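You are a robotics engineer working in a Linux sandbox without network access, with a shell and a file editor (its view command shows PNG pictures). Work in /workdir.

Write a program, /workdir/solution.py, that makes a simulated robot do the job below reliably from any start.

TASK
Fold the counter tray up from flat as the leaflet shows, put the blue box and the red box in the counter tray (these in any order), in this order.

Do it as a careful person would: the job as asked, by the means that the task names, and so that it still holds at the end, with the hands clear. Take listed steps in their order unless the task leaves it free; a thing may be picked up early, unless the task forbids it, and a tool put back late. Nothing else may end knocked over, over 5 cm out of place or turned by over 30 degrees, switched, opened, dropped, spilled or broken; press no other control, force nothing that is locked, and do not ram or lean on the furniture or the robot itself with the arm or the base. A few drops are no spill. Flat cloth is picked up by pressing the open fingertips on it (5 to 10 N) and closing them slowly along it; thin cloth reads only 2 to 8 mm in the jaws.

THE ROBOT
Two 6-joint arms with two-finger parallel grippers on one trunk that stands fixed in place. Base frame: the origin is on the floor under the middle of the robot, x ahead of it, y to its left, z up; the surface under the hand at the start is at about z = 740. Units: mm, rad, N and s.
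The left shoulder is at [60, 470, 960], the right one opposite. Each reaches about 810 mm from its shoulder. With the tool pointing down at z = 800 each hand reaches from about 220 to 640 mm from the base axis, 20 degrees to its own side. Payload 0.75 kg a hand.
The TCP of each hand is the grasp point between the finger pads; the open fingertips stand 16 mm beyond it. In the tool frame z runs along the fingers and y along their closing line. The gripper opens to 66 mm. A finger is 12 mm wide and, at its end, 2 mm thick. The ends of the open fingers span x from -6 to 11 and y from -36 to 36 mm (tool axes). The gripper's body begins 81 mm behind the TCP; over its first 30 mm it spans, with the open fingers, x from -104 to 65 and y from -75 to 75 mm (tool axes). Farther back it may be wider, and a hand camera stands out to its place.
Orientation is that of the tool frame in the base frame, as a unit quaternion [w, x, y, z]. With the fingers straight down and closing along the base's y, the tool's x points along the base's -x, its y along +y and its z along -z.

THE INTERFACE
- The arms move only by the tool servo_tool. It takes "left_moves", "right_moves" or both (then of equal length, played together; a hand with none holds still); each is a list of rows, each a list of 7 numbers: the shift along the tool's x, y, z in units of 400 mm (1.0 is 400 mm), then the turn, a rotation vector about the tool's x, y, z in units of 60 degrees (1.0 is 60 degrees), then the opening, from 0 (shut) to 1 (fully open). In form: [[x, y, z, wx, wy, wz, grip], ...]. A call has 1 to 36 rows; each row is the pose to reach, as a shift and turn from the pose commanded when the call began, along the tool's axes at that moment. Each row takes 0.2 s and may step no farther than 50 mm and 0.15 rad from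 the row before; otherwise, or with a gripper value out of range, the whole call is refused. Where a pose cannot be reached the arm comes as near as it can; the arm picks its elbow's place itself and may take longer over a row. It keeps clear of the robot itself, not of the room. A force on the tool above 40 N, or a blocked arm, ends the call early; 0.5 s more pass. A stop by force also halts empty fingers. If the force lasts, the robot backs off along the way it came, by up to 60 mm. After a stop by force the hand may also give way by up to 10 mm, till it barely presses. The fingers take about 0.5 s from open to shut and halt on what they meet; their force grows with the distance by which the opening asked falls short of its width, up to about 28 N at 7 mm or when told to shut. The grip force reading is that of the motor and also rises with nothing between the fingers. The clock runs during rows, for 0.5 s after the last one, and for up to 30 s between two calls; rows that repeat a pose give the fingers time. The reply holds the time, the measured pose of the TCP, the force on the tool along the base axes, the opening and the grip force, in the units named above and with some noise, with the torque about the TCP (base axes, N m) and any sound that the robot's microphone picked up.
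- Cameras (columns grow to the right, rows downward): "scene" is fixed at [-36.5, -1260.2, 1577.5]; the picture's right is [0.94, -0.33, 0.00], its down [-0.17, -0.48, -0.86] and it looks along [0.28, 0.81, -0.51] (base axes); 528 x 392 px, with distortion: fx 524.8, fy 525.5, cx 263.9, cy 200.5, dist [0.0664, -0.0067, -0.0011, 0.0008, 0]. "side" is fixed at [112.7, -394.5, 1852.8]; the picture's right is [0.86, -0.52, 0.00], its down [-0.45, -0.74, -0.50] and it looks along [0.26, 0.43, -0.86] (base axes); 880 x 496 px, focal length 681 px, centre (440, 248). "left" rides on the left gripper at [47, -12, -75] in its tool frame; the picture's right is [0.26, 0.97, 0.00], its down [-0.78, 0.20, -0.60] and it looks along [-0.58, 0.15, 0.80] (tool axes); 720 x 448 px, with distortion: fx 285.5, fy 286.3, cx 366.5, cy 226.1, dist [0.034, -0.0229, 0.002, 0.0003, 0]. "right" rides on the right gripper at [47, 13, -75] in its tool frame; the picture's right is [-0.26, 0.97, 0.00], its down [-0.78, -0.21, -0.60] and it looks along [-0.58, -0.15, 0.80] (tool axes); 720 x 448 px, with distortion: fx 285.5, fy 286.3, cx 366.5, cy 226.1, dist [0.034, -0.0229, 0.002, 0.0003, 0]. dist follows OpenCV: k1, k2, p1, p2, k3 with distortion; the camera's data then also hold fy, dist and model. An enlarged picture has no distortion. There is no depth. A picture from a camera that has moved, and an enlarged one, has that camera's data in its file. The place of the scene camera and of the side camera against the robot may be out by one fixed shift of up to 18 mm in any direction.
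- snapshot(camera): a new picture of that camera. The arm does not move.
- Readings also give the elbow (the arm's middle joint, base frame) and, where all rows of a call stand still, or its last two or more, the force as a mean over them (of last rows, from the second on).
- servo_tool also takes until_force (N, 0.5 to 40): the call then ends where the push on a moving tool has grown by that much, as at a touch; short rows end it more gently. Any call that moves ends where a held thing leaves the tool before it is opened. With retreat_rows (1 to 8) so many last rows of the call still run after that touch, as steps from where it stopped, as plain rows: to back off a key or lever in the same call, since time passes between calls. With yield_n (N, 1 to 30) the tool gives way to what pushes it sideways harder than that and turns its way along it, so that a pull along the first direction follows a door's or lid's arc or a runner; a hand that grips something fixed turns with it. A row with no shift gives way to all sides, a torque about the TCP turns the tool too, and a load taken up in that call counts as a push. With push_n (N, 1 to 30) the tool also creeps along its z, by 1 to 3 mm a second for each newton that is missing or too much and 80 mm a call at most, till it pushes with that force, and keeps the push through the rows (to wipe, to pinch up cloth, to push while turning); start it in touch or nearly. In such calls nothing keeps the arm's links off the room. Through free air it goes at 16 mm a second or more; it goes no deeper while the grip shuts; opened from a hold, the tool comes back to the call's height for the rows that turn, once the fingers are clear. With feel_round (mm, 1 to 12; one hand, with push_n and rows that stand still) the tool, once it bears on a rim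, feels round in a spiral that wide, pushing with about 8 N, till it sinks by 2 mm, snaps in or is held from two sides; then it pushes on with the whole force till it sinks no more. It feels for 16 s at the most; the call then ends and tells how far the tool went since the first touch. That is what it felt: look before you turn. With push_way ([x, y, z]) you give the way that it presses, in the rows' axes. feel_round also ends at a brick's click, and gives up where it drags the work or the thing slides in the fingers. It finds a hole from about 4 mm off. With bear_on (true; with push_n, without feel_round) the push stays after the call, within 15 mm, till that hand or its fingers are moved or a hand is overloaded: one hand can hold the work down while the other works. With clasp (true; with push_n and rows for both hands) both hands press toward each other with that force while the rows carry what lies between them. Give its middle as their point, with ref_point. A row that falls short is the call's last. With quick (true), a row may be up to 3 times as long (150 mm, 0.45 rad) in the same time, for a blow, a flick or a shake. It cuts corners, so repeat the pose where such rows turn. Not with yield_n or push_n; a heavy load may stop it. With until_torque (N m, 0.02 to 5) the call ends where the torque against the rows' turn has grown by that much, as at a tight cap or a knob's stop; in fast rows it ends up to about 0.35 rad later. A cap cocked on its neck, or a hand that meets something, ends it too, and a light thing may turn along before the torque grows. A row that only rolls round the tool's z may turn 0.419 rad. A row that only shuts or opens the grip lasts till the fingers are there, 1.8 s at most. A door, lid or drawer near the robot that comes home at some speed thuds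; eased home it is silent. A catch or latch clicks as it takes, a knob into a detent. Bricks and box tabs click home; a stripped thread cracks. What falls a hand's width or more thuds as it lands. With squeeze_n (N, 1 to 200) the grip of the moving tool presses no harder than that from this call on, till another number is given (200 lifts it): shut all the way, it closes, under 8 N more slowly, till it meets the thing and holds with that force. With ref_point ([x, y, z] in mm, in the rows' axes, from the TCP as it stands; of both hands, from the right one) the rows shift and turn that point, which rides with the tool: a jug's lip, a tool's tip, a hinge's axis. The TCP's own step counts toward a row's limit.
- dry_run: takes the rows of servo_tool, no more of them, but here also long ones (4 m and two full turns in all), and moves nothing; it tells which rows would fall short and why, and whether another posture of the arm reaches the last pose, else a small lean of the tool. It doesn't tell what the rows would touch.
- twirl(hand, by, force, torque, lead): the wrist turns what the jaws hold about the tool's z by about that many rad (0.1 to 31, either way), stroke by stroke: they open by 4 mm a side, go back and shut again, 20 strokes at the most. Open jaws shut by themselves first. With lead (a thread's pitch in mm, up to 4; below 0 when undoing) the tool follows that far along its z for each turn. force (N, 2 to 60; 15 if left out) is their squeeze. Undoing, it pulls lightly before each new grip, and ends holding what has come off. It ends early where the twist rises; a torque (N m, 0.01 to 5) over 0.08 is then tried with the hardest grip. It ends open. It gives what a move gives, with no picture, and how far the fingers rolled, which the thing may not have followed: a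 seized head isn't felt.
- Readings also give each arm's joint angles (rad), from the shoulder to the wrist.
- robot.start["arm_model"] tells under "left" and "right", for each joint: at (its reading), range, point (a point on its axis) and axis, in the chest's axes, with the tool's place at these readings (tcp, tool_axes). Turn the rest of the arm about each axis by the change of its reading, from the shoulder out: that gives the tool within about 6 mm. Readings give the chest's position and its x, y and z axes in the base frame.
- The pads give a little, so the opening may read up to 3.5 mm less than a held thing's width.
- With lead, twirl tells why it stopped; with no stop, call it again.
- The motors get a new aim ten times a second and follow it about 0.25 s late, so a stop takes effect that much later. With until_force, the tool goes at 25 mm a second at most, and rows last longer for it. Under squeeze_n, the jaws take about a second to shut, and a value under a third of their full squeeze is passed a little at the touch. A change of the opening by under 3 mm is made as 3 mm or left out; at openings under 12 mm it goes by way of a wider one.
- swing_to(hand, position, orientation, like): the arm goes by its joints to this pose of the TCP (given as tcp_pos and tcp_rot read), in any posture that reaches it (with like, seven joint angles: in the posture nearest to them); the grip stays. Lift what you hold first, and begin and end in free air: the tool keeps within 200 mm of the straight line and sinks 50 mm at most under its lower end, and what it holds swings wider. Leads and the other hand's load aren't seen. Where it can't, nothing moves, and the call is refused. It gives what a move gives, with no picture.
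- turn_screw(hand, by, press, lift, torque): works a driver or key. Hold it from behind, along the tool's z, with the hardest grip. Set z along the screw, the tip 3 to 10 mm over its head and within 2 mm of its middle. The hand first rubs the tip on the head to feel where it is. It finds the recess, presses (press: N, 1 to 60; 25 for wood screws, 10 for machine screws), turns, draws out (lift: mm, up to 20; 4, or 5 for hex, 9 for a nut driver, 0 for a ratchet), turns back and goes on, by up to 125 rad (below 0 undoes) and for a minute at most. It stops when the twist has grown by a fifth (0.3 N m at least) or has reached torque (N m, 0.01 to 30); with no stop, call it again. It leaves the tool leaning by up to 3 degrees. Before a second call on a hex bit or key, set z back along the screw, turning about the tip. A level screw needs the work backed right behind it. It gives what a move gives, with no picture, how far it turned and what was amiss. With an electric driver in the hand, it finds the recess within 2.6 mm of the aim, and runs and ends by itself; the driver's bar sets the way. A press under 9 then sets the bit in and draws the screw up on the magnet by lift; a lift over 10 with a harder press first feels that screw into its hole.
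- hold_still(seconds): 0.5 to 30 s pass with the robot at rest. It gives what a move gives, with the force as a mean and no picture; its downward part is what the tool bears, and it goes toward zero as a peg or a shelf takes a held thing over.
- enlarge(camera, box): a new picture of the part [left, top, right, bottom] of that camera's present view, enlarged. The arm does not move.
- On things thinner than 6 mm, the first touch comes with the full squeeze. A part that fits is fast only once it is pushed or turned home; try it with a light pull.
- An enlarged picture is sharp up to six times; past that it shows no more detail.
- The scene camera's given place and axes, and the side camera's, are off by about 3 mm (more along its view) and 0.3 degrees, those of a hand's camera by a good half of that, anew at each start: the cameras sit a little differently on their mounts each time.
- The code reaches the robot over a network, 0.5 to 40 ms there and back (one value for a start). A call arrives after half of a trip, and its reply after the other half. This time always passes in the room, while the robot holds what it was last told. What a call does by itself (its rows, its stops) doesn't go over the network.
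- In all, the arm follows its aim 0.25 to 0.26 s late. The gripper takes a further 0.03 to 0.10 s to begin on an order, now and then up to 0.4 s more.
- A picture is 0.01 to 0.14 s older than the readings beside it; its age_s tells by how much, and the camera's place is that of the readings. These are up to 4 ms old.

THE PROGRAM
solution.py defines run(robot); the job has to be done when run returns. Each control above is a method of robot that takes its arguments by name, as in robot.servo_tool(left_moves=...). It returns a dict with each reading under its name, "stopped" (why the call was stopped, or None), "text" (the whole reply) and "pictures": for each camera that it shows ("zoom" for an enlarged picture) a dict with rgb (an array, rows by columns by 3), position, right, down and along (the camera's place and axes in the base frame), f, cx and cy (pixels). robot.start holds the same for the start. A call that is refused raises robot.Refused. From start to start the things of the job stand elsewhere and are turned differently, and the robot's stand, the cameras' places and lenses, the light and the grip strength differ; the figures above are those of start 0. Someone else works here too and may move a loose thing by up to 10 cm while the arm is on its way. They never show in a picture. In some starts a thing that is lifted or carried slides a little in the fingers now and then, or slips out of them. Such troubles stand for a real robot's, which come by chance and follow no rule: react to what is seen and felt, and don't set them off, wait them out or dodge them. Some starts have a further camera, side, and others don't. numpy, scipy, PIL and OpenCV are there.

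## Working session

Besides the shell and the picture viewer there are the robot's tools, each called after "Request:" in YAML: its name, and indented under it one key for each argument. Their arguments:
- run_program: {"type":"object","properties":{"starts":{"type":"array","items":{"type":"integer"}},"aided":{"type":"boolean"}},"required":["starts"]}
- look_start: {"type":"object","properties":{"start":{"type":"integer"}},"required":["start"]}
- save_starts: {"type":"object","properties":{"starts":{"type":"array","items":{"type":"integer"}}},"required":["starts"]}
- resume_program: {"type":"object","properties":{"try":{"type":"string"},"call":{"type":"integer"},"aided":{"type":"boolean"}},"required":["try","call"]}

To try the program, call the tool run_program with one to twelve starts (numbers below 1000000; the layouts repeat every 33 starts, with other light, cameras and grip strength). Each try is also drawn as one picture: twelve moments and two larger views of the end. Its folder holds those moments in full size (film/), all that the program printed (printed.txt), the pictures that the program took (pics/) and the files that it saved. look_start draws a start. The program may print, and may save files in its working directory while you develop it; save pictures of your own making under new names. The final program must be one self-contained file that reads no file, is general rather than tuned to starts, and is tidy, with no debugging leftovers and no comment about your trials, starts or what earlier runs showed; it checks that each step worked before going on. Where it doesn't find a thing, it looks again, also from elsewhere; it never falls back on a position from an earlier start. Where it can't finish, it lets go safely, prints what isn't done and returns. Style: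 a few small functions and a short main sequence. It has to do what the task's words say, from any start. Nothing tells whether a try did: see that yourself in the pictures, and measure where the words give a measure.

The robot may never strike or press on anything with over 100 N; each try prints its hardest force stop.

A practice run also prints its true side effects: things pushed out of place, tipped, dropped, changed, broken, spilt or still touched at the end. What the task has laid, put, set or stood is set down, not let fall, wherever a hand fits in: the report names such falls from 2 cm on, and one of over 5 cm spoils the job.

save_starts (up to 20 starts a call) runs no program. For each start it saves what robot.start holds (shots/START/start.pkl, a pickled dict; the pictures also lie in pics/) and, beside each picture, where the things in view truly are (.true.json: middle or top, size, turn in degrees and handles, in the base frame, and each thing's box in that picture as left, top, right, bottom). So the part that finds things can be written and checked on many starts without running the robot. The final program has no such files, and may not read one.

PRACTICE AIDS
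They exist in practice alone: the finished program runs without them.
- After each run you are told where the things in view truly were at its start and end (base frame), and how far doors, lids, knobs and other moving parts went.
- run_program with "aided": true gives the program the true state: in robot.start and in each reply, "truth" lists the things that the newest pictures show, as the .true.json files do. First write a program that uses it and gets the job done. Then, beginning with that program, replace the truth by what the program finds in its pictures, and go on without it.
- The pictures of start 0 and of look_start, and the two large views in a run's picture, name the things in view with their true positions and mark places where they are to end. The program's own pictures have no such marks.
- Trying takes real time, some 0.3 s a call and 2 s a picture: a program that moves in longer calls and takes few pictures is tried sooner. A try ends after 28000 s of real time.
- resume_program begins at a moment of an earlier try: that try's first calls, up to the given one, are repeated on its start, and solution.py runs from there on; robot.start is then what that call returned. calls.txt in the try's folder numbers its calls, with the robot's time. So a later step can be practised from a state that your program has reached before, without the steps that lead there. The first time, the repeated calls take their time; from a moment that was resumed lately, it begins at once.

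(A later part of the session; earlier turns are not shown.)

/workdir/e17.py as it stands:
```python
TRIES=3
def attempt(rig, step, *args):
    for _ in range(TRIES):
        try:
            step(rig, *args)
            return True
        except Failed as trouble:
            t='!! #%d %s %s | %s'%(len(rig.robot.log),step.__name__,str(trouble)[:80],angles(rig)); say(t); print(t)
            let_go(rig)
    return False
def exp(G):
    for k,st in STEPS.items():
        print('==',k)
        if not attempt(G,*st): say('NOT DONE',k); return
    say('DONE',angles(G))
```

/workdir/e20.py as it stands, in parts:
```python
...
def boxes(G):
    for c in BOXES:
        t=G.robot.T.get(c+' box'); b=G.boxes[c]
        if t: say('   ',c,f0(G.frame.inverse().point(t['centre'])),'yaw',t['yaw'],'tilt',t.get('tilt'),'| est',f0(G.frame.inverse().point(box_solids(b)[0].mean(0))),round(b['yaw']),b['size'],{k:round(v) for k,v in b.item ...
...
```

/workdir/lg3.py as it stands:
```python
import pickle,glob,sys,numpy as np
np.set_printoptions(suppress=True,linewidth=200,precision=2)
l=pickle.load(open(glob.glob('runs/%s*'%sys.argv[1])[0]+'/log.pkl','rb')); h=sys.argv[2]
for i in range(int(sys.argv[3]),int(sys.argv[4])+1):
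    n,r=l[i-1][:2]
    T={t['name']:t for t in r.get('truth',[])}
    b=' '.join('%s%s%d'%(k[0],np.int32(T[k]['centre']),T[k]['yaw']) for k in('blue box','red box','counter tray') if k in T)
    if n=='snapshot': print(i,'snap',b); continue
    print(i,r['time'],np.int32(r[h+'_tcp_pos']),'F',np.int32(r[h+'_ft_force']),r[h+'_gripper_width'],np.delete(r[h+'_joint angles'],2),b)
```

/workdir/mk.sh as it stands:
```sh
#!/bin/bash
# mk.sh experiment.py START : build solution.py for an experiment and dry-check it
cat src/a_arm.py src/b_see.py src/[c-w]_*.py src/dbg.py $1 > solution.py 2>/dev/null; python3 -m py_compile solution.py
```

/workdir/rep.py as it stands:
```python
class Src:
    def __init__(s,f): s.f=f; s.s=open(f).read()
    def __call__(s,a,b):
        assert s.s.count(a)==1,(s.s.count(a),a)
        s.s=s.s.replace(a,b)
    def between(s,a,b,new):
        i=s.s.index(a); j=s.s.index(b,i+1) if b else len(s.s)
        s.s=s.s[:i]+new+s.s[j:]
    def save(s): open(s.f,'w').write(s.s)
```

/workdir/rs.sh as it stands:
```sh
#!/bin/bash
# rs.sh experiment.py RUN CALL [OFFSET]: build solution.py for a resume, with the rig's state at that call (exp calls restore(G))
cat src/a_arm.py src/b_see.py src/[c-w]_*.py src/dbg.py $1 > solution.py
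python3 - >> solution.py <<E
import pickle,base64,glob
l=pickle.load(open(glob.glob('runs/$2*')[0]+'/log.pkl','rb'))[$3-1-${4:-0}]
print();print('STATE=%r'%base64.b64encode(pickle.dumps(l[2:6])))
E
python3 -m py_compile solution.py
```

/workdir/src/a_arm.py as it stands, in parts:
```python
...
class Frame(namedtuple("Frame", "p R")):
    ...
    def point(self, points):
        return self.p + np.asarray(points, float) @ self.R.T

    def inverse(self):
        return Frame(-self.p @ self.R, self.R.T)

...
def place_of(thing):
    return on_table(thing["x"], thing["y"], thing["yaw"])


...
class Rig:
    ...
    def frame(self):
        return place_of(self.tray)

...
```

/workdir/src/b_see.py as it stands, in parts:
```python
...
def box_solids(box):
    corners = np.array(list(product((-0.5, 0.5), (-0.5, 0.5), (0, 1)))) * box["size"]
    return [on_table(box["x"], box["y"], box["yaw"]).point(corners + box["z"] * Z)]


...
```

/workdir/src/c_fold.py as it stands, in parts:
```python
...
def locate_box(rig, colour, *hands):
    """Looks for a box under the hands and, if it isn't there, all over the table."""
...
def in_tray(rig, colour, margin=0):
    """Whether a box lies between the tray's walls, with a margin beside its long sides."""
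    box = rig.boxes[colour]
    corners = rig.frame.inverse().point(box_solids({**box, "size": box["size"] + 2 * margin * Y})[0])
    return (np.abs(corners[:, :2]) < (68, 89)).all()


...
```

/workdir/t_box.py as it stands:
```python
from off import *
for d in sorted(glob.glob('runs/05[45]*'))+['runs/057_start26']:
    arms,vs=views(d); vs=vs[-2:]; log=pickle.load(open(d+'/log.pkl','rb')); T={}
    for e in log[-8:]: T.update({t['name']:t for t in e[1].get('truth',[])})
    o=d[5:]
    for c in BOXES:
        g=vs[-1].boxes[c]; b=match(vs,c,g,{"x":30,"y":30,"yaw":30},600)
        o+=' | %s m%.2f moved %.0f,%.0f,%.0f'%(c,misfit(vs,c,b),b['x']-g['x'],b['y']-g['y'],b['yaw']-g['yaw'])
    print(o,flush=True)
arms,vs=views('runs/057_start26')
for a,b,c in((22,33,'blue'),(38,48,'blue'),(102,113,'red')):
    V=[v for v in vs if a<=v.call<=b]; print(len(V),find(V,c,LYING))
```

```bash
cd /workdir && python3 - <<'E'
from rep import Src
r=Src('src/b_see.py')
r('ground = np.float32(self.table + 0.4 * self.card)','ground = np.float32(self.table + 0.2 * self.card)')
r.save()
E
timeout 550 python3 t_box.py | cut -c1-170
```

```text
054_start12 | blue m0.01 moved -1,-0,-0 | red m0.08 moved -1,0,0
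054_start13 | blue m0.01 moved -0,-2,-0 | red m0.07 moved -1,0,0
054_start14 | blue m0.01 moved -0,-1,-1 | red m0.08 moved -1,0,-0
054_start16 | blue m0.02 moved -0,-1,0 | red m0.08 moved -1,-0,1
054_start19 | blue m0.03 moved -1,-1,-0 | red m0.10 moved -0,1,1
054_start20 | blue m0.03 moved -1,-1,0 | red m0.10 moved -1,0,0
055_start21 | blue m0.02 moved -1,-0,0 | red m0.12 moved -1,-0,-0
055_start23 | blue m0.01 moved -1,-1,0 | red m0.09 moved 0,-0,0
055_start24 | blue m0.01 moved -1,0,-1 | red m0.08 moved -0,0,0
055_start25 | blue m0.02 moved -0,-1,-0 | red m0.08 moved -0,-0,0
055_start26 | blue m0.03 moved -1,-0,-0 | red m0.09 moved -1,-0,-1
055_start27 | blue m0.01 moved -1,-1,0 | red m0.09 moved -1,0,0
057_start26 | blue m23.00 moved 107,-21,-12 | red m0.03 moved 0,-0,-0
find blue [0.2, 0.13, 0.19, 0.15, 0.01, 0.15, 0.48, 0.35, 0.39]
8 {'z': 0, 'size': array([90., 42., 52.]), 'x': np.float64(418.48663759747996), 'y': np.float64(121.23584000460612), 'yaw': np.float64(-17.081502621972717)}
find blue [0.11, 0.11, 0.22, 0.03, 0.03, 0.23, 0.51, 0.54, 0.56]
8 {'z': 0, 'size': array([90., 42., 52.]), 'x': np.float64(417.64744206077944), 'y': np.float64(121.85629031455487), 'yaw': np.float64(-16.415438525619948)}
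find red [0.14, 0.14, 0.14, 0.07, 0.07, 0.07, 0.14, 0.14, 0.15]
8 {'z': 0, 'size': array([90., 42., 52.]), 'x': np.float64(420.1280713012053), 'y': np.float64(-32.50604928752447), 'yaw': np.float64(-4.949055051179442)}
```

```bash
cd /workdir && ./rs.sh e21.py 055_start26 276
```

```text
(no output)
```

Request:
resume_program:
  try: "055_start26"
  call: 276
  aided: true

```text
start 26: the program ran to its end; ended at 716 s after 130 calls; force stops 0; side effects: boxed red was dropped, not set down; red box was let fall 7 cm into its place; picture: runs/058_start26/film.png
truly, at the start (base frame, mm): counter tray middle [444.0, 53.0, 741.0], turned 64.0 degrees; blue box middle [419.0, 303.0, 761.0], turned -178.0 degrees; counter tray inside top [440.0, 54.0, 743.0], turned 64.0 degrees; red box middle [320.0, -213.0, 761.0], turned -172.0 degrees; counter tray left inner wall middle [364.0, -113.0, 741.0], turned to 0.0 degrees (shut 90.0, open 0.0); counter tray left wall top middle [378.0, -85.0, 741.0], turned to 0.0 degrees (shut 90.0, open 0.0); counter tray left outer wall middle [392.0, -55.0, 741.0], turned to 0.0 degrees (shut 90.0, open 0.0); counter tray right back ear middle [412.0, 197.0, 741.0], turned to 0.0 degrees (shut 90.0, open 0.0); counter tray left back ear middle [311.0, -12.0, 741.0], turned to 0.0 degrees (shut 90.0, open 0.0); counter tray back wall middle [360.0, 93.0, 741.0], turned to 0.0 degrees (shut 90.0, open 0.0); counter tray left front ear middle [476.0, -92.0, 741.0], turned to 0.0 degrees (shut 90.0, open 0.0); counter tray right outer wall middle [496.0, 161.0, 741.0], turned to 0.0 degrees (shut 90.0, open 0.0); counter tray right wall top middle [510.0, 190.0, 741.0], turned to 0.0 degrees (shut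 90.0, open 0.0); counter tray right inner wall middle [524.0, 219.0, 741.0], turned to 0.0 degrees (shut 90.0, open 0.0); counter tray front wall middle [528.0, 12.0, 741.0], turned to 0.0 degrees (shut 90.0, open 0.0); counter tray right front ear middle [577.0, 117.0, 741.0], turned to 0.0 degrees (shut 90.0, open 0.0)
truly, at the end (base frame, mm): counter tray middle [391.0, -32.0, 741.0], turned 93.0 degrees; blue box middle [388.0, 3.0, 769.0], turned -177.0 degrees; counter tray inside top [387.0, -33.0, 743.0], turned 93.0 degrees; red box middle [406.0, -74.0, 769.0], turned -171.0 degrees; counter tray left wall top middle [395.0, -120.0, 799.0], turned to 92.8 degrees (shut 90.0, open 0.0); counter tray right wall top middle [386.0, 55.0, 799.0], turned to 91.0 degrees (shut 90.0, open 0.0); counter tray left outer wall middle [395.0, -123.0, 771.0], turned to 89.5 degrees (shut 90.0, open 0.0); counter tray right outer wall middle [386.0, 58.0, 771.0], turned to 89.5 degrees (shut 90.0, open 0.0); counter tray left inner wall middle [395.0, -116.0, 771.0], turned to 86.5 degrees (shut 90.0, open 0.0); counter tray right inner wall middle [387.0, 51.0, 771.0], turned to 88.3 degrees (shut 90.0, open 0.0); counter tray right front ear middle [421.0, 57.0, 769.0], turned to 89.6 degrees (shut 90.0, open 0.0); counter tray left back ear middle [360.0, -122.0, 769.0], turned to 89.6 degrees (shut 90.0, open 0.0); counter tray right back ear middle [351.0, 53.0, 769.0], turned to 89.6 degrees (shut 90.0, open 0.0); counter tray front wall middle [454.0, -29.0, 771.0], turned to 90.6 degrees (shut 90.0, open 0.0); counter tray back wall middle [327.0, -36.0, 771.0], turned to 90.2 degrees (shut 90.0, open 0.0); counter tray leaflet middle [723.0, 135.0, 873.0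], turned -77.0 degrees
truly, parts that move: counter tray left inner wall turns from 90 (shut) to 0 (open) degrees: 0 at the start, 0 to 88.1 on the way, 86.5 at the end; counter tray left wall top turns from 90 (shut) to 0 (open) degrees: 0 at the start, 0 to 92.8 on the way, 92.8 at the end; counter tray left outer wall turns from 90 (shut) to 0 (open) degrees: 0 at the start, 0 to 89.5 on the way, 89.5 at the end; counter tray right back ear turns from 90 (shut) to 0 (open) degrees: 0 at the start, 0 to 89.9 on the way, 89.6 at the end; counter tray left back ear turns from 90 (shut) to 0 (open) degrees: 0 at the start, 0 to 89.6 on the way, 89.6 at the end; counter tray back wall turns from 90 (shut) to 0 (open) degrees: 0 at the start, 0 to 90.2 on the way, 90.2 at the end; counter tray left front ear turns from 90 (shut) to 0 (open) degrees: 0 at the start, 0 to 89.6 on the way, 89.6 at the end; counter tray right outer wall turns from 90 (shut) to 0 (open) degrees: 0 at the start, 0 to 89.5 on the way, 89.5 at the end
!! #34 load the blue box has slipped out of the fingers | N90 F91 L[90,90|90,91,88] R[90,90|90,91,88] @1,-9,1 -1 t0
    blue 39,119,26 yaw 173.0 tilt 90 | est 37,119,26 -6 [90. 42. 52.] {'z': 0}
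    red 155,-238,21 yaw -152.0 tilt 0 | est 154,-234,21 28 [90. 52. 42.] {'z': 0}
!! #84 load the red box has slipped out of the fingers | N90 F91 L[90,90|90,91,88] R[90,90|90,91,88] @2,-3,1 -1 t0
    blue 2,33,29 yaw 178.0 tilt 90 | est 1,34,29 -1 [90. 42. 52.] {'z': 3}
    red 156,-206,21 yaw -152.0 tilt 0 | est 154,-203,21 28 [90. 52. 42.] {'z': 0}
!! #117 load the red box has slipped out of the fingers | N90 F91 L[90,90|90,91,88] R[90,90|90,93,86] @9,-19,1 3 t0
    blue 5,16,29 yaw -177.0 tilt 90 | est 1,35,29 -1 [90. 42. 52.] {'z': 3}
    red 25,-61,29 yaw -171.0 tilt 90 | est 24,-61,26 6 [90. 42. 52.] {'z': 0}
END N90 F91 L[90,90|90,91,88] R[90,90|90,93,86] @1,-3,1 3 t0
    blue 0,32,29 yaw -177.0 tilt 90 | est -2,33,29 3 [90. 42. 52.] {'z': 3}
    red 14,-46,29 yaw -171.0 tilt 90 | est 13,-39,26 8 [90. 42. 52.] {'z': 0}
```

```bash
cd /workdir && cut -c1-120 runs/058_start26/dbg.txt | sed -n 12,80p; python3 lg3.py 058_start26 right 69 74 | cut -c1-150
```

```text
box m20.000
find blue [0.14, 0.15, 0.14, 0.34, 0.02, 0.02, 0.51, 0.36, 0.38]
#34 blue  blue -2,0,1
!! #34 load the blue box has slipped out of the fingers | N90 F91 L[90,90|90,91,88] R[90,90|90,91,88] @1,-9,1 -1 t0
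#37 m0.002  -1.4 4.1 -0.1 to--39 in--28
#45 m0.003  -1.7 4.1 -0.3 to--38 in--28
box m0.006
#47 blue  blue -3,1,0
box m0.014
#49 blue  blue -2,1,1
grip 13.8 l 27,127,32 / 31,168,32 w41.4 err 0,0,-2 F -1,1,6 N90 F91 L[90,90|90,91,88] R[90,90|90,91,88] @2,-4,1 -1 t0
carried l 27,128,120 / 31,169,120 w41.4 err 0,0,0 F 3,-2,-8 N90 F91 L[90,90|90,91,88] R[90,90|90,91,88] @2,-4,1 -1 t0
#56 m0.001  -1.7 4.9 -0.5 to--38 in--28
carried l -4,11,121 / -4,53,121 w41.4 err 1,-1,1 F 0,-2,0 N90 F91 L[90,90|90,91,88] R[90,90|90,91,88] @2,-5,1 -1 t0
#60 m0.001  -1.9 4.9 -0.5 to--38 in--28
carried l -4,12,121 / -4,53,120 w41.4 err 1,0,1 F -5,6,-2 N90 F91 L[90,90|90,91,88] R[90,90|90,91,88] @2,-5,1 -1 t0
down l -4,14,34 / -5,55,34 w41.4 err 0,1,-3 F 0,0,9 N90 F91 L[90,90|90,91,88] R[90,90|90,91,88] @2,-5,1 -1 t0
box m0.007
#65 blue  blue -1,1,1
#68 m0.004  -1.9 3.7 -0.6 to--38 in--28
== put in the red box
#71 m0.004  -1.9 3.5 -0.4 to--38 in--28
box m0.004
#73 red  red -2,3,0
box m0.025
#75 red  red -2,3,0
grip 14.1 r 170,-228,24 / 145,-183,24 w51.5 err 0,-1,-1 F 3,2,5 N90 F91 L[90,90|90,91,88] R[90,90|90,91,88] @2,-3,1 -1 t
   >> stopped in row 6 (right hand): the held thing left the tool; the commanded pose is now the measured one
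carried r 158,-204,116 / 158,-204,116 w0.0 err 1,0,5 F -11,-6,0 N90 F91 L[90,90|90,91,88] R[90,90|90,91,88] @2,-3,1 -1 t
box m0.004
#84 red  red -2,3,0
!! #84 load the red box has slipped out of the fingers | N90 F91 L[90,90|90,91,88] R[90,90|90,91,88] @2,-3,1 -1 t0
#87 m0.006  -1.9 3.5 -0.4 to--38 in--28
box m0.005
#89 red  red -2,3,1
box m0.029
#91 red  red -2,3,1
grip 13.6 r 167,-225,24 / 141,-181,24 w51.5 err 0,0,-1 F -1,-1,5 N90 F91 L[90,90|90,91,88] R[90,90|90,91,88] @2,-3,1 -1 
carried r 166,-224,113 / 140,-180,113 w51.5 err -1,0,2 F -7,-4,-4 N90 F91 L[90,90|90,91,88] R[90,90|90,91,88] @2,-3,1 -1
#100 m0.003  -1.8 2.1 -0.4 to--38 in--28
carried r 23,-104,110 / 16,-53,110 w51.5 err -1,-1,-1 F -2,-3,-8 N90 F91 L[90,90|90,91,88] R[90,90|90,91,88] @2,-2,1 -1 
carried r -2,-32,111 / -2,-32,111 w0.0 err -2,1,0 F 0,1,3 N90 F91 L[90,90|90,91,88] R[90,90|90,93,86] @9,-19,1 3 t0
box m20.000
find red [0.2, 0.2, 0.2, 0.09, 0.08, 0.09, 0.2, 0.2, 0.2]
#117 red  red -1,0,-3
!! #117 load the red box has slipped out of the fingers | N90 F91 L[90,90|90,91,88] R[90,90|90,93,86] @9,-19,1 3 t0
#120 m0.019  0.7 3.6 -0.4 wa++4 to--40 in--26 wa--2
== see both boxes in the tray
#123 m0.010  -0.8 3.1 -0.3 wa++2 to--40 in--26
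box m0.012
#125 blue  blue -3,0,0
#128 m0.008  -1.5 2.9 -0.1 wa++2 to--40 in--26
box m0.131
#130 red  red -2,7,-1
69 657.2 [ 384 -174  953] F [6 7 1] 66.1 [ 0.77  0.29  1.54 -0.08  1.28 -0.64] b[385  21 769]178 r[ 536 -223  761]-152 c[384 -15 741]89
70 snap b[385  21 769]178 r[ 536 -223  761]-152 c[384 -15 741]89
71 snap b[385  21 769]178 r[ 536 -223  761]-152 c[384 -15 741]89
72 660.6 [ 539 -213  893] F [-11  -6  -1] 66.1 [ 0.52  0.71  1.05 -0.08  1.34  0.02] b[385  21 769]178 r[ 536 -223  761]-152 c[384 -15 741]89
73 snap b[385  21 769]178 r[ 536 -223  761]-152 c[384 -15 741]89
74 661.9 [ 539 -214  825] F [0 1 3] 66.1 [ 0.52  0.78  1.15 -0.08  1.17  0.02] b[385  21 769]178 r[ 536 -223  761]-152 c[384 -15 741]89
```

```bash
cd /workdir && python3 - <<'E'
from rep import Src
r=Src('src/a_arm.py')
r('''        self.work_place = self.held = None
''','''        self.work_place = self.held = self.slipped = None
''')
r.save()
r=Src('src/c_fold.py')
r.between('def in_tray','def free_half','''def in_tray(rig, colour, margin=0):
    """Whether a box lies between the tray's walls, with a margin where the fingers grip it."""
    box = rig.boxes[colour]
    beside = place_of(box).point(np.outer((1, -1), (box["size"][1] / 2 + margin) * Y))
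    return (np.abs(rig.frame.inverse().point(np.r_[box_solids(box)[0], beside])[:, :2]) < (68, 89)).all()


''')
r('''        rig.held = None
        locate_box(rig, colour, hand)
''','''        rig.held, rig.slipped = None, colour
        locate_box(rig, colour, hand)
''')
r('''    if in_tray(rig, colour, 26) or not in_tray(rig, colour):
''','''    if not in_tray(rig, colour) or rig.slipped == colour and in_tray(rig, colour, 15):
        rig.slipped = None
''')
r.save()
E
(cat e20.py; echo "DROPS.update(blue=[(40,88,-15),(10,62,-5)],red=[(20,-78,8)])") > e21.py; ./rs.sh e21.py 055_start26 276
```

```text
(no output)
```

Request:
resume_program:
  try: "055_start26"
  call: 276
  aided: true

```text
start 26: the program ran to its end; ended at 764 s after 175 calls; force stops 0; side effects: none; picture: runs/059_start26/film.png
truly, at the start (base frame, mm): counter tray middle [444.0, 53.0, 741.0], turned 64.0 degrees; blue box middle [419.0, 303.0, 761.0], turned -178.0 degrees; counter tray inside top [440.0, 54.0, 743.0], turned 64.0 degrees; red box middle [320.0, -213.0, 761.0], turned -172.0 degrees; counter tray left inner wall middle [364.0, -113.0, 741.0], turned to 0.0 degrees (shut 90.0, open 0.0); counter tray left wall top middle [378.0, -85.0, 741.0], turned to 0.0 degrees (shut 90.0, open 0.0); counter tray left outer wall middle [392.0, -55.0, 741.0], turned to 0.0 degrees (shut 90.0, open 0.0); counter tray right back ear middle [412.0, 197.0, 741.0], turned to 0.0 degrees (shut 90.0, open 0.0); counter tray left back ear middle [311.0, -12.0, 741.0], turned to 0.0 degrees (shut 90.0, open 0.0); counter tray back wall middle [360.0, 93.0, 741.0], turned to 0.0 degrees (shut 90.0, open 0.0); counter tray left front ear middle [476.0, -92.0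, 741.0], turned to 0.0 degrees (shut 90.0, open 0.0); counter tray right outer wall middle [496.0, 161.0, 741.0], turned to 0.0 degrees (shut 90.0, open 0.0); counter tray right wall top middle [510.0, 190.0, 741.0], turned to 0.0 degrees (shut 90.0, open 0.0); counter tray right inner wall middle [524.0, 219.0, 741.0], turned to 0.0 degrees (shut 90.0, open 0.0); counter tray front wall middle [528.0, 12.0, 741.0], turned to 0.0 degrees (shut 90.0, open 0.0); counter tray right front ear middle [577.0, 117.0, 741.0], turned to 0.0 degrees (shut 90.0, open 0.0)
truly, at the end (base frame, mm): counter tray middle [390.0, 28.0, 741.0], turned 104.0 degrees; blue box middle [378.0, 56.0, 764.0], turned -171.0 degrees; counter tray inside top [386.0, 27.0, 743.0], turned 104.0 degrees; red box middle [394.0, -8.0, 769.0], turned -166.0 degrees; counter tray left wall top middle [411.0, -57.0, 799.0], turned to 91.8 degrees (shut 90.0, open 0.0); counter tray right wall top middle [369.0, 113.0, 799.0], turned to 91.3 degrees (shut 90.0, open 0.0); counter tray left outer wall middle [412.0, -60.0, 771.0], turned to 89.5 degrees (shut 90.0, open 0.0); counter tray right outer wall middle [368.0, 116.0, 771.0], turned to 89.5 degrees (shut 90.0, open 0.0); counter tray left inner wall middle [410.0, -53.0, 771.0], turned to 87.5 degrees (shut 90.0, open 0.0); counter tray right inner wall middle [370.0, 109.0, 771.0], turned to 88.0 degrees (shut 90.0, open 0.0); counter tray left front ear middle [445.0, -48.0, 769.0], turned to 89.6 degrees (shut 90.0, open 0.0); counter tray back wall middle [328.0, 13.0, 771.0], turned to 90.2 degrees (shut 90.0, open 0.0); counter tray front wall middle [452.0, 43.0, 771.0], turned to 90.5 degrees (shut 90.0, open 0.0); counter tray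 leaflet middle [723.0, 135.0, 873.0], turned -77.0 degrees; long slit sleeve middle [413.0, -510.0, 786.0], turned -55.0 degrees; long slit sleeve middle [357.0, -510.0, 786.0], turned -115.0 degrees
truly, parts that move: counter tray left inner wall turns from 90 (shut) to 0 (open) degrees: 0 at the start, 0 to 88.1 on the way, 87.5 at the end; counter tray left wall top turns from 90 (shut) to 0 (open) degrees: 0 at the start, 0 to 91.8 on the way, 91.8 at the end; counter tray left outer wall turns from 90 (shut) to 0 (open) degrees: 0 at the start, 0 to 89.5 on the way, 89.5 at the end; counter tray right back ear turns from 90 (shut) to 0 (open) degrees: 0 at the start, 0 to 89.6 on the way, 89.6 at the end; counter tray left back ear turns from 90 (shut) to 0 (open) degrees: 0 at the start, 0 to 89.6 on the way, 89.6 at the end; counter tray back wall turns from 90 (shut) to 0 (open) degrees: 0 at the start, 0 to 90.2 on the way, 90.2 at the end; counter tray left front ear turns from 90 (shut) to 0 (open) degrees: 0 at the start, 0 to 89.6 on the way, 89.6 at the end; counter tray right outer wall turns from 90 (shut) to 0 (open) degrees: 0 at the start, 0 to 89.5 on the way, 89.5 at the end
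!! #34 load the blue box has slipped out of the fingers | N90 F91 L[90,90|90,91,88] R[90,90|90,91,88] @1,-6,1 0 t0
    blue 51,128,26 yaw -173.0 tilt 90 | est 49,128,26 7 [90. 42. 52.] {'z': 0}
    red 156,-238,21 yaw -152.0 tilt 0 | est 155,-233,21 28 [90. 52. 42.] {'z': 0}
!! #74 load the blue box has slipped out of the fingers | N90 F91 L[90,90|90,91,88] R[90,90|90,91,88] @3,-2,1 -2 t0
    blue 11,40,24 yaw 174.0 tilt 0 | est 11,42,21 -6 [90. 52. 42.] {'z': 0}
    red 158,-215,21 yaw -152.0 tilt 0 | est 156,-210,21 28 [90. 52. 42.] {'z': 0}
!! #136 load the red box has slipped out of the fingers | N90 F90 L[90,90|90,91,88] R[90,90|90,92,88] @9,30,1 14 t0
    blue -5,56,24 yaw -171.0 tilt 0 | est -3,37,24 -5 [90. 52. 42.] {'z': 3}
    red 32,-10,29 yaw -160.0 tilt 90 | est 30,-7,26 21 [90. 42. 52.] {'z': 0}
END N90 F90 L[90,90|90,91,88] R[90,90|90,92,88] @1,-3,1 14 t0
    blue -4,27,24 yaw -171.0 tilt 0 | est -5,28,24 10 [90. 52. 42.] {'z': 3}
    red -4,-39,29 yaw -166.0 tilt 90 | est -5,-35,29 15 [90. 42. 52.] {'z': 3}
```

```bash
cd /workdir && ./mk.sh e17.py
```

```text
(no output)
```

Request:
run_program:
  starts: [28,29,30,31,32]
  aided: true

```text
start 28: the program ran to its end; ended at 609 s after 305 calls; force stops 0; side effects: none; picture: runs/060_start28/film.png
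truly, at the start (base frame, mm): counter tray middle [339.0, 25.0, 741.0], turned 61.0 degrees; blue box middle [403.0, 298.0, 761.0], turned -6.0 degrees; counter tray inside top [335.0, 27.0, 743.0], turned 61.0 degrees; red box middle [488.0, -201.0, 761.0], turned 51.0 degrees; counter tray left front ear middle [363.0, -121.0, 741.0], turned to 0.0 degrees (shut 90.0, open 0.0); counter tray left wall top middle [266.0, -109.0, 741.0], turned to 0.0 degrees (shut 90.0, open 0.0); counter tray left outer wall middle [281.0, -80.0, 741.0], turned to 0.0 degrees (shut 90.0, open 0.0); counter tray left inner wall middle [250.0, -137.0, 741.0], turned to 0.0 degrees (shut 90.0, open 0.0); counter tray right back ear middle [314.0, 171.0, 741.0], turned to 0.0 degrees (shut 90.0, open 0.0); counter tray right outer wall middle [397.0, 130.0, 741.0], turned to 0.0 degrees (shut 90.0, open 0.0); counter tray right wall top middle [412.0, 158.0, 741.0], turned to 0.0 degrees (shut 90.0, open 0.0); counter tray back wall middle [257.0, 70.0, 741.0], turned to 0.0 degrees (shut 90.0, open 0.0); counter tray front wall middle [421.0, -20.0, 741.0], turned to 0.0 degrees (shut 90.0, open 0.0); counter tray right inner wall middle [428.0, 186.0, 741.0], turned to 0.0 degrees (shut 90.0, open 0.0); counter tray left back ear middle [203.0, -33.0, 741.0], turned to 0.0 degrees (shut 90.0, open 0.0); counter tray right front ear middle [475.0, 82.0, 741.0], turned to 0.0 degrees (shut 90.0, open 0.0)
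truly, at the end (base frame, mm): counter tray middle [372.0, 14.0, 741.0], turned 88.0 degrees; blue box middle [373.0, 49.0, 764.0], turned -2.0 degrees; counter tray inside top [368.0, 14.0, 743.0], turned 88.0 degrees; red box middle [369.0, -22.0, 764.0], turned -2.0 degrees; counter tray right wall top middle [374.0, 102.0, 799.0], turned to 90.3 degrees (shut 90.0, open 0.0); counter tray left wall top middle [370.0, -73.0, 799.0], turned to 91.0 degrees (shut 90.0, open 0.0); counter tray right outer wall middle [374.0, 105.0, 771.0], turned to 89.5 degrees (shut 90.0, open 0.0); counter tray left outer wall middle [369.0, -77.0, 771.0], turned to 89.5 degrees (shut 90.0, open 0.0); counter tray right inner wall middle [374.0, 98.0, 771.0], turned to 89.0 degrees (shut 90.0, open 0.0); counter tray left inner wall middle [370.0, -69.0, 771.0], turned to 88.3 degrees (shut 90.0, open 0.0); counter tray right back ear middle [338.0, 103.0, 769.0], turned to 89.6 degrees (shut 90.0, open 0.0); counter tray left front ear middle [405.0, -74.0, 769.0], turned to 89.6 degrees (shut 90.0, open 0.0); counter tray right front ear middle [409.0, 101.0, 769.0], turned to 89.6 degrees (shut 90.0, open 0.0); counter tray left back ear middle [334.0, -72.0, 769.0], turned to 89.6 degrees (shut 90.0, open 0.0); counter tray front wall middle [436.0, 13.0, 771.0], turned to 90.5 degrees (shut 90.0, open 0.0); counter tray back wall middle [308.0, 16.0, 771.0], turned to 89.6 degrees (shut 90.0, open 0.0)
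truly, parts that move: counter tray left front ear turns from 90 (shut) to 0 (open) degrees: 0 at the start, -31.5 to 172 on the way, 89.6 at the end; counter tray left wall top turns from 90 (shut) to 0 (open) degrees: 0 at the start, 0 to 99.1 on the way, 91 at the end; counter tray left outer wall turns from 90 (shut) to 0 (open) degrees: 0 at the start, 0 to 90.4 on the way, 89.5 at the end; counter tray left inner wall turns from 90 (shut) to 0 (open) degrees: 0 at the start, 0 to 109.3 on the way, 88.3 at the end; counter tray right back ear turns from 90 (shut) to 0 (open) degrees: 0 at the start, -34.6 to 172 on the way, 89.6 at the end; counter tray right outer wall turns from 90 (shut) to 0 (open) degrees: 0 at the start, 0 to 90.6 on the way, 89.5 at the end; counter tray right wall top turns from 90 (shut) to 0 (open) degrees: 0 at the start, 0 to 99.3 on the way, 90.3 at the end; counter tray back wall turns from 90 (shut) to 0 (open) degrees: 0 at the start, 0 to 148.3 on the way, 89.6 at the end
DONE N90 F90 L[90,90|90,90,89] R[90,90|90,91,88] @-6,-2,1 -2 t0

start 29: the program ran to its end; ended at 630 s after 315 calls; force stops 0; side effects: none; picture: runs/060_start29/film.png
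truly, at the start (base frame, mm): counter tray middle [397.0, 146.0, 741.0], turned -24.0 degrees; blue box middle [581.0, 460.0, 761.0], turned -42.0 degrees; counter tray inside top [399.0, 150.0, 743.0], turned -24.0 degrees; red box middle [394.0, -184.0, 761.0], turned 132.0 degrees; counter tray left back ear middle [329.0, 278.0, 741.0], turned to 0.0 degrees (shut 90.0, open 0.0); counter tray back wall middle [436.0, 231.0, 741.0], turned to 0.0 degrees (shut 90.0, open 0.0); counter tray left outer wall middle [288.0, 196.0, 741.0], turned to 0.0 degrees (shut 90.0, open 0.0); counter tray left wall top middle [258.0, 209.0, 741.0], turned to 0.0 degrees (shut 90.0, open 0.0); counter tray left inner wall middle [229.0, 222.0, 741.0], turned to 0.0 degrees (shut 90.0, open 0.0); counter tray right back ear middle [541.0, 182.0, 741.0], turned to 0.0 degrees (shut 90.0, open 0.0); counter tray left front ear middle [254.0, 110.0, 741.0], turned to 0.0 degrees (shut 90.0, open 0.0); counter tray front wall middle [359.0, 61.0, 741.0], turned to 0.0 degrees (shut 90.0, open 0.0); counter tray right outer wall middle [506.0, 97.0, 741.0], turned to 0.0 degrees (shut 90.0, open 0.0); counter tray right wall top middle [536.0, 83.0, 741.0], turned to 0.0 degrees (shut 90.0, open 0.0); counter tray right front ear middle [465.0, 15.0, 741.0], turned to 0.0 degrees (shut 90.0, open 0.0); counter tray right inner wall middle [565.0, 70.0, 741.0], turned to 0.0 degrees (shut 90.0, open 0.0)
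truly, at the end (base frame, mm): counter tray middle [405.0, 11.0, 741.0], turned -89.0 degrees; blue box middle [406.0, 48.0, 764.0], turned 0.0 degrees; red box middle [405.0, -25.0, 764.0], turned 180.0 degrees; counter tray right wall top middle [406.0, -77.0, 799.0], turned to 91.9 degrees (shut 90.0, open 0.0); counter tray left wall top middle [404.0, 99.0, 799.0], turned to 90.9 degrees (shut 90.0, open 0.0); counter tray right outer wall middle [406.0, -80.0, 771.0], turned to 89.5 degrees (shut 90.0, open 0.0); counter tray left outer wall middle [404.0, 102.0, 771.0], turned to 89.5 degrees (shut 90.0, open 0.0); counter tray right inner wall middle [406.0, -73.0, 771.0], turned to 87.4 degrees (shut 90.0, open 0.0); counter tray left inner wall middle [404.0, 95.0, 771.0], turned to 88.4 degrees (shut 90.0, open 0.0); counter tray right back ear middle [441.0, -76.0, 769.0], turned to 89.6 degrees (shut 90.0, open 0.0); counter tray left back ear middle [439.0, 99.0, 769.0], turned to 89.6 degrees (shut 90.0, open 0.0); counter tray right front ear middle [370.0, -77.0, 769.0], turned to 89.6 degrees (shut 90.0, open 0.0); counter tray left front ear middle [369.0, 98.0, 769.0], turned to 89.6 degrees (shut 90.0, open 0.0); counter tray back wall middle [468.0, 12.0, 771.0], turned to 90.7 degrees (shut 90.0, open 0.0); counter tray front wall middle [341.0, 10.0, 771.0], turned to 90.2 degrees (shut 90.0, open 0.0); counter tray leaflet middle [758.0, 78.0, 873.0], turned -92.0 degrees
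truly, parts that move: counter tray left back ear turns from 90 (shut) to 0 (open) degrees: 0 at the start, -14.4 to 172 on the way, 89.6 at the end; counter tray back wall turns from 90 (shut) to 0 (open) degrees: 0 at the start, 0 to 141.6 on the way, 90.7 at the end; counter tray left outer wall turns from 90 (shut) to 0 (open) degrees: 0 at the start, 0 to 90.4 on the way, 89.5 at the end; counter tray left wall top turns from 90 (shut) to 0 (open) degrees: 0 at the start, 0 to 99 on the way, 90.9 at the end; counter tray left inner wall turns from 90 (shut) to 0 (open) degrees: 0 at the start, 0 to 110.2 on the way, 88.4 at the end; counter tray right back ear turns from 90 (shut) to 0 (open) degrees: 0 at the start, -14.4 to 172 on the way, 89.6 at the end; counter tray left front ear turns from 90 (shut) to 0 (open) degrees: 0 at the start, -27.9 to 172 on the way, 89.6 at the end; counter tray front wall turns from 90 (shut) to 0 (open) degrees: 0 at the start, 0 to 146.6 on the way, 90.2 at the end
DONE N90 F91 L[90,90|90,91,88] R[90,90|90,92,87] @8,-2,1 1 t0

start 30: the program ran to its end; ended at 599 s after 303 calls; force stops 1, the hardest at 40 N; side effects: none; picture: runs/060_start30/film.png
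truly, at the start (base frame, mm): counter tray middle [435.0, 84.0, 741.0], turned -123.0 degrees; blue box middle [396.0, 333.0, 761.0], turned 179.0 degrees; counter tray inside top [439.0, 82.0, 743.0], turned -123.0 degrees; red box middle [506.0, -260.0, 761.0], turned -96.0 degrees; counter tray right inner wall middle [335.0, -70.0, 741.0], turned to 0.0 degrees (shut 90.0, open 0.0); counter tray right wall top middle [352.0, -43.0, 741.0], turned to 0.0 degrees (shut 90.0, open 0.0); counter tray right outer wall middle [370.0, -16.0, 741.0], turned to 0.0 degrees (shut 90.0, open 0.0); counter tray right back ear middle [449.0, -63.0, 741.0], turned to 0.0 degrees (shut 90.0, open 0.0); counter tray right front ear middle [295.0, 37.0, 741.0], turned to 0.0 degrees (shut 90.0, open 0.0); counter tray left front ear middle [422.0, 232.0, 741.0], turned to 0.0 degrees (shut 90.0, open 0.0); counter tray front wall middle [357.0, 135.0, 741.0], turned to 0.0 degrees (shut 90.0, open 0.0); counter tray back wall middle [513.0, 34.0, 741.0], turned to 0.0 degrees (shut 90.0, open 0.0); counter tray left outer wall middle [501.0, 185.0, 741.0], turned to 0.0 degrees (shut 90.0, open 0.0); counter tray left wall top middle [518.0, 212.0, 741.0], turned to 0.0 degrees (shut 90.0, open 0.0); counter tray left inner wall middle [536.0, 239.0, 741.0], turned to 0.0 degrees (shut 90.0, open 0.0); counter tray left back ear middle [575.0, 132.0, 741.0], turned to 0.0 degrees (shut 90.0, open 0.0)
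truly, at the end (base frame, mm): counter tray middle [389.0, 18.0, 741.0], turned -90.0 degrees; blue box middle [389.0, 55.0, 764.0], turned -180.0 degrees; counter tray inside top [393.0, 18.0, 743.0], turned -90.0 degrees; red box middle [390.0, -18.0, 764.0], turned -180.0 degrees; counter tray right wall top middle [389.0, -69.0, 799.0], turned to 91.3 degrees (shut 90.0, open 0.0); counter tray left wall top middle [388.0, 106.0, 799.0], turned to 89.8 degrees (shut 90.0, open 0.0); counter tray right outer wall middle [389.0, -73.0, 771.0], turned to 89.5 degrees (shut 90.0, open 0.0); counter tray left outer wall middle [388.0, 109.0, 771.0], turned to 89.5 degrees (shut 90.0, open 0.0); counter tray right inner wall middle [389.0, -66.0, 771.0], turned to 88.0 degrees (shut 90.0, open 0.0); counter tray left inner wall middle [388.0, 102.0, 771.0], turned to 89.5 degrees (shut 90.0, open 0.0); counter tray right back ear middle [424.0, -69.0, 769.0], turned to 89.6 degrees (shut 90.0, open 0.0); counter tray right front ear middle [354.0, -69.0, 769.0], turned to 89.6 degrees (shut 90.0, open 0.0); counter tray left back ear middle [424.0, 106.0, 769.0], turned to 89.6 degrees (shut 90.0, open 0.0); counter tray left front ear middle [353.0, 106.0, 769.0], turned to 89.6 degrees (shut 90.0, open 0.0); counter tray back wall middle [452.0, 18.0, 771.0], turned to 90.4 degrees (shut 90.0, open 0.0); counter tray front wall middle [325.0, 18.0, 771.0], turned to 90.5 degrees (shut 90.0, open 0.0)
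truly, parts that move: counter tray right inner wall turns from 90 (shut) to 0 (open) degrees: 0 at the start, 0 to 104.1 on the way, 88 at the end; counter tray right wall top turns from 90 (shut) to 0 (open) degrees: 0 at the start, 0 to 99.5 on the way, 91.3 at the end; counter tray right outer wall turns from 90 (shut) to 0 (open) degrees: 0 at the start, 0 to 90.4 on the way, 89.5 at the end; counter tray right back ear turns from 90 (shut) to 0 (open) degrees: 0 at the start, -26.4 to 172 on the way, 89.6 at the end; counter tray right front ear turns from 90 (shut) to 0 (open) degrees: 0 at the start, -27.9 to 172 on the way, 89.6 at the end; counter tray left front ear turns from 90 (shut) to 0 (open) degrees: 0 at the start, -27.9 to 172 on the way, 89.6 at the end; counter tray front wall turns from 90 (shut) to 0 (open) degrees: 0 at the start, 0 to 146.6 on the way, 90.5 at the end; counter tray back wall turns from 90 (shut) to 0 (open) degrees: 0 at the start, -0.1 to 145.7 on the way, 90.4 at the end
!! #88 fold_long_walls stopped in row 4 (left hand): the force on the tool passed its limit at 40 N (th | N16 F0 L[0,0|0,0,0] R[0,0|0,0,0] @-4,1,2 -3 t0
DONE N90 F90 L[90,90|90,90,90] R[90,90|90,91,88] @-3,0,1 0 t0

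start 31: the program ran to its end; ended at 550 s after 269 calls; force stops 0; side effects: none; picture: runs/060_start31/film.png
truly, at the start (base frame, mm): counter tray middle [393.0, 17.0, 741.0], turned 85.0 degrees; blue box middle [496.0, 421.0, 761.0], turned 148.0 degrees; counter tray inside top [389.0, 17.0, 743.0], turned 85.0 degrees; red box middle [563.0, -255.0, 761.0], turned -28.0 degrees; long anchor bolt middle [357.0, -570.0, 798.0], turned -90.0 degrees; long anchor bolt middle [301.0, -570.0, 798.0], turned -90.0 degrees; long anchor bolt middle [413.0, -570.0, 798.0], turned -90.0 degrees; long anchor bolt middle [469.0, -570.0, 798.0], turned -90.0 degrees; long slit sleeve middle [357.0, -510.0, 786.0], turned -115.0 degrees; long slit sleeve middle [301.0, -510.0, 786.0], turned -80.0 degrees; drilled bolt holder middle [385.0, -540.0, 757.0], turned -90.0 degrees; long slit sleeve middle [413.0, -510.0, 786.0], turned -55.0 degrees; long slit sleeve middle [469.0, -510.0, 786.0], turned -90.0 degrees; counter tray right inner wall middle [409.0, 200.0, 741.0], turned to 0.0 degrees (shut 90.0, open 0.0); counter tray right wall top middle [407.0, 169.0, 741.0], turned to 0.0 degrees (shut 90.0, open 0.0); counter tray right back ear middle [312.0, 140.0, 741.0], turned to 0.0 degrees (shut 90.0, open 0.0)
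truly, at the end (base frame, mm): counter tray middle [383.0, 17.0, 741.0], turned 89.0 degrees; blue box middle [386.0, 55.0, 764.0], turned 179.0 degrees; counter tray inside top [379.0, 17.0, 743.0], turned 89.0 degrees; red box middle [382.0, -19.0, 764.0], turned -1.0 degrees; counter tray left wall top middle [381.0, -71.0, 799.0], turned to 91.2 degrees (shut 90.0, open 0.0); counter tray right wall top middle [385.0, 105.0, 799.0], turned to 89.8 degrees (shut 90.0, open 0.0); counter tray left outer wall middle [381.0, -74.0, 771.0], turned to 89.5 degrees (shut 90.0, open 0.0); counter tray right outer wall middle [385.0, 108.0, 771.0], turned to 89.5 degrees (shut 90.0, open 0.0); counter tray left inner wall middle [381.0, -67.0, 771.0], turned to 88.1 degrees (shut 90.0, open 0.0); counter tray right inner wall middle [384.0, 101.0, 771.0], turned to 89.5 degrees (shut 90.0, open 0.0); counter tray left front ear middle [416.0, -71.0, 769.0], turned to 89.6 degrees (shut 90.0, open 0.0); counter tray left back ear middle [346.0, -70.0, 769.0], turned to 89.6 degrees (shut 90.0, open 0.0); counter tray right back ear middle [349.0, 105.0, 769.0], turned to 89.6 degrees (shut 90.0, open 0.0); counter tray right front ear middle [420.0, 104.0, 769.0], turned to 89.6 degrees (shut 90.0, open 0.0); counter tray front wall middle [447.0, 16.0, 771.0], turned to 90.5 degrees (shut 90.0, open 0.0); counter tray back wall middle [319.0, 18.0, 771.0], turned to 90.4 degrees (shut 90.0, open 0.0)
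truly, parts that move: counter tray right inner wall turns from 90 (shut) to 0 (open) degrees: 0 at the start, 0 to 102.7 on the way, 89.5 at the end; counter tray right wall top turns from 90 (shut) to 0 (open) degrees: 0 at the start, 0 to 99.3 on the way, 89.8 at the end; counter tray right back ear turns from 90 (shut) to 0 (open) degrees: 0 at the start, -24.8 to 172 on the way, 89.6 at the end; counter tray left inner wall turns from 90 (shut) to 0 (open) degrees: 0 at the start, 0 to 109.6 on the way, 88.1 at the end; counter tray left wall top turns from 90 (shut) to 0 (open) degrees: 0 at the start, 0 to 98.1 on the way, 91.2 at the end; counter tray left back ear turns from 90 (shut) to 0 (open) degrees: 0 at the start, -24.8 to 172 on the way, 89.6 at the end; counter tray right outer wall turns from 90 (shut) to 0 (open) degrees: 0 at the start, 0 to 90.4 on the way, 89.5 at the end; counter tray left outer wall turns from 90 (shut) to 0 (open) degrees: 0 at the start, 0 to 90.4 on the way, 89.5 at the end
DONE N90 F90 L[90,90|90,90,90] R[90,90|90,91,88] @-7,-1,1 -1 t0

start 32: the program ran to its end; ended at 596 s after 292 calls; force stops 0; side effects: none; picture: runs/060_start32/film.png
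truly, at the start (base frame, mm): counter tray middle [421.0, 127.0, 741.0], turned 66.0 degrees; blue box middle [322.0, 435.0, 761.0], turned 168.0 degrees; counter tray inside top [417.0, 128.0, 743.0], turned 66.0 degrees; red box middle [542.0, -147.0, 761.0], turned -150.0 degrees; counter tray right back ear middle [385.0, 270.0, 741.0], turned to 0.0 degrees (shut 90.0, open 0.0); counter tray left back ear middle [290.0, 59.0, 741.0], turned to 0.0 degrees (shut 90.0, open 0.0); counter tray left inner wall middle [345.0, -41.0, 741.0], turned to 0.0 degrees (shut 90.0, open 0.0); counter tray left wall top middle [358.0, -12.0, 741.0], turned to 0.0 degrees (shut 90.0, open 0.0); counter tray left outer wall middle [372.0, 17.0, 741.0], turned to 0.0 degrees (shut 90.0, open 0.0); counter tray right wall top middle [484.0, 266.0, 741.0], turned to 0.0 degrees (shut 90.0, open 0.0); counter tray right inner wall middle [497.0, 295.0, 741.0], turned to 0.0 degrees (shut 90.0, open 0.0); counter tray right outer wall middle [471.0, 236.0, 741.0], turned to 0.0 degrees (shut 90.0, open 0.0); counter tray back wall middle [336.0, 165.0, 741.0], turned to 0.0 degrees (shut 90.0, open 0.0); counter tray left front ear middle [457.0, -17.0, 741.0], turned to 0.0 degrees (shut 90.0, open 0.0); counter tray right front ear middle [552.0, 195.0, 741.0], turned to 0.0 degrees (shut 90.0, open 0.0); counter tray front wall middle [506.0, 88.0, 741.0], turned to 0.0 degrees (shut 90.0, open 0.0)
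truly, at the end (base frame, mm): counter tray middle [384.0, 15.0, 741.0], turned 91.0 degrees; blue box middle [381.0, 53.0, 764.0], turned -179.0 degrees; counter tray inside top [380.0, 15.0, 743.0], turned 91.0 degrees; red box middle [389.0, -20.0, 764.0], turned -179.0 degrees; counter tray right wall top middle [381.0, 103.0, 799.0], turned to 89.1 degrees (shut 90.0, open 0.0); counter tray left wall top middle [386.0, -72.0, 799.0], turned to 90.7 degrees (shut 90.0, open 0.0); counter tray right outer wall middle [381.0, 106.0, 771.0], turned to 89.5 degrees (shut 90.0, open 0.0); counter tray left outer wall middle [386.0, -76.0, 771.0], turned to 89.5 degrees (shut 90.0, open 0.0); counter tray right inner wall middle [382.0, 99.0, 771.0], turned to 90.2 degrees (shut 90.0, open 0.0); counter tray left inner wall middle [386.0, -68.0, 771.0], turned to 88.6 degrees (shut 90.0, open 0.0); counter tray right front ear middle [417.0, 104.0, 769.0], turned to 89.6 degrees (shut 90.0, open 0.0); counter tray right back ear middle [346.0, 102.0, 769.0], turned to 89.6 degrees (shut 90.0, open 0.0); counter tray left back ear middle [350.0, -73.0, 769.0], turned to 89.6 degrees (shut 90.0, open 0.0); counter tray left front ear middle [421.0, -71.0, 769.0], turned to 89.6 degrees (shut 90.0, open 0.0); counter tray front wall middle [447.0, 17.0, 771.0], turned to 90.7 degrees (shut 90.0, open 0.0); counter tray back wall middle [320.0, 14.0, 771.0], turned to 89.9 degrees (shut 90.0, open 0.0)
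truly, parts that move: counter tray right back ear turns from 90 (shut) to 0 (open) degrees: 0 at the start, -68.4 to 172 on the way, 89.6 at the end; counter tray left back ear turns from 90 (shut) to 0 (open) degrees: 0 at the start, -68.4 to 172 on the way, 89.6 at the end; counter tray left inner wall turns from 90 (shut) to 0 (open) degrees: 0 at the start, 0 to 109.2 on the way, 88.6 at the end; counter tray left wall top turns from 90 (shut) to 0 (open) degrees: 0 at the start, 0 to 99.5 on the way, 90.7 at the end; counter tray left outer wall turns from 90 (shut) to 0 (open) degrees: 0 at the start, 0 to 90.5 on the way, 89.5 at the end; counter tray right wall top turns from 90 (shut) to 0 (open) degrees: 0 at the start, 0 to 99.3 on the way, 89.1 at the end; counter tray right inner wall turns from 90 (shut) to 0 (open) degrees: 0 at the start, 0 to 110.7 on the way, 90.2 at the end; counter tray right outer wall turns from 90 (shut) to 0 (open) degrees: 0 at the start, 0 to 90.4 on the way, 89.5 at the end
DONE N90 F91 L[90,90|90,89,90] R[90,90|90,91,89] @-3,-1,1 1 t0
```

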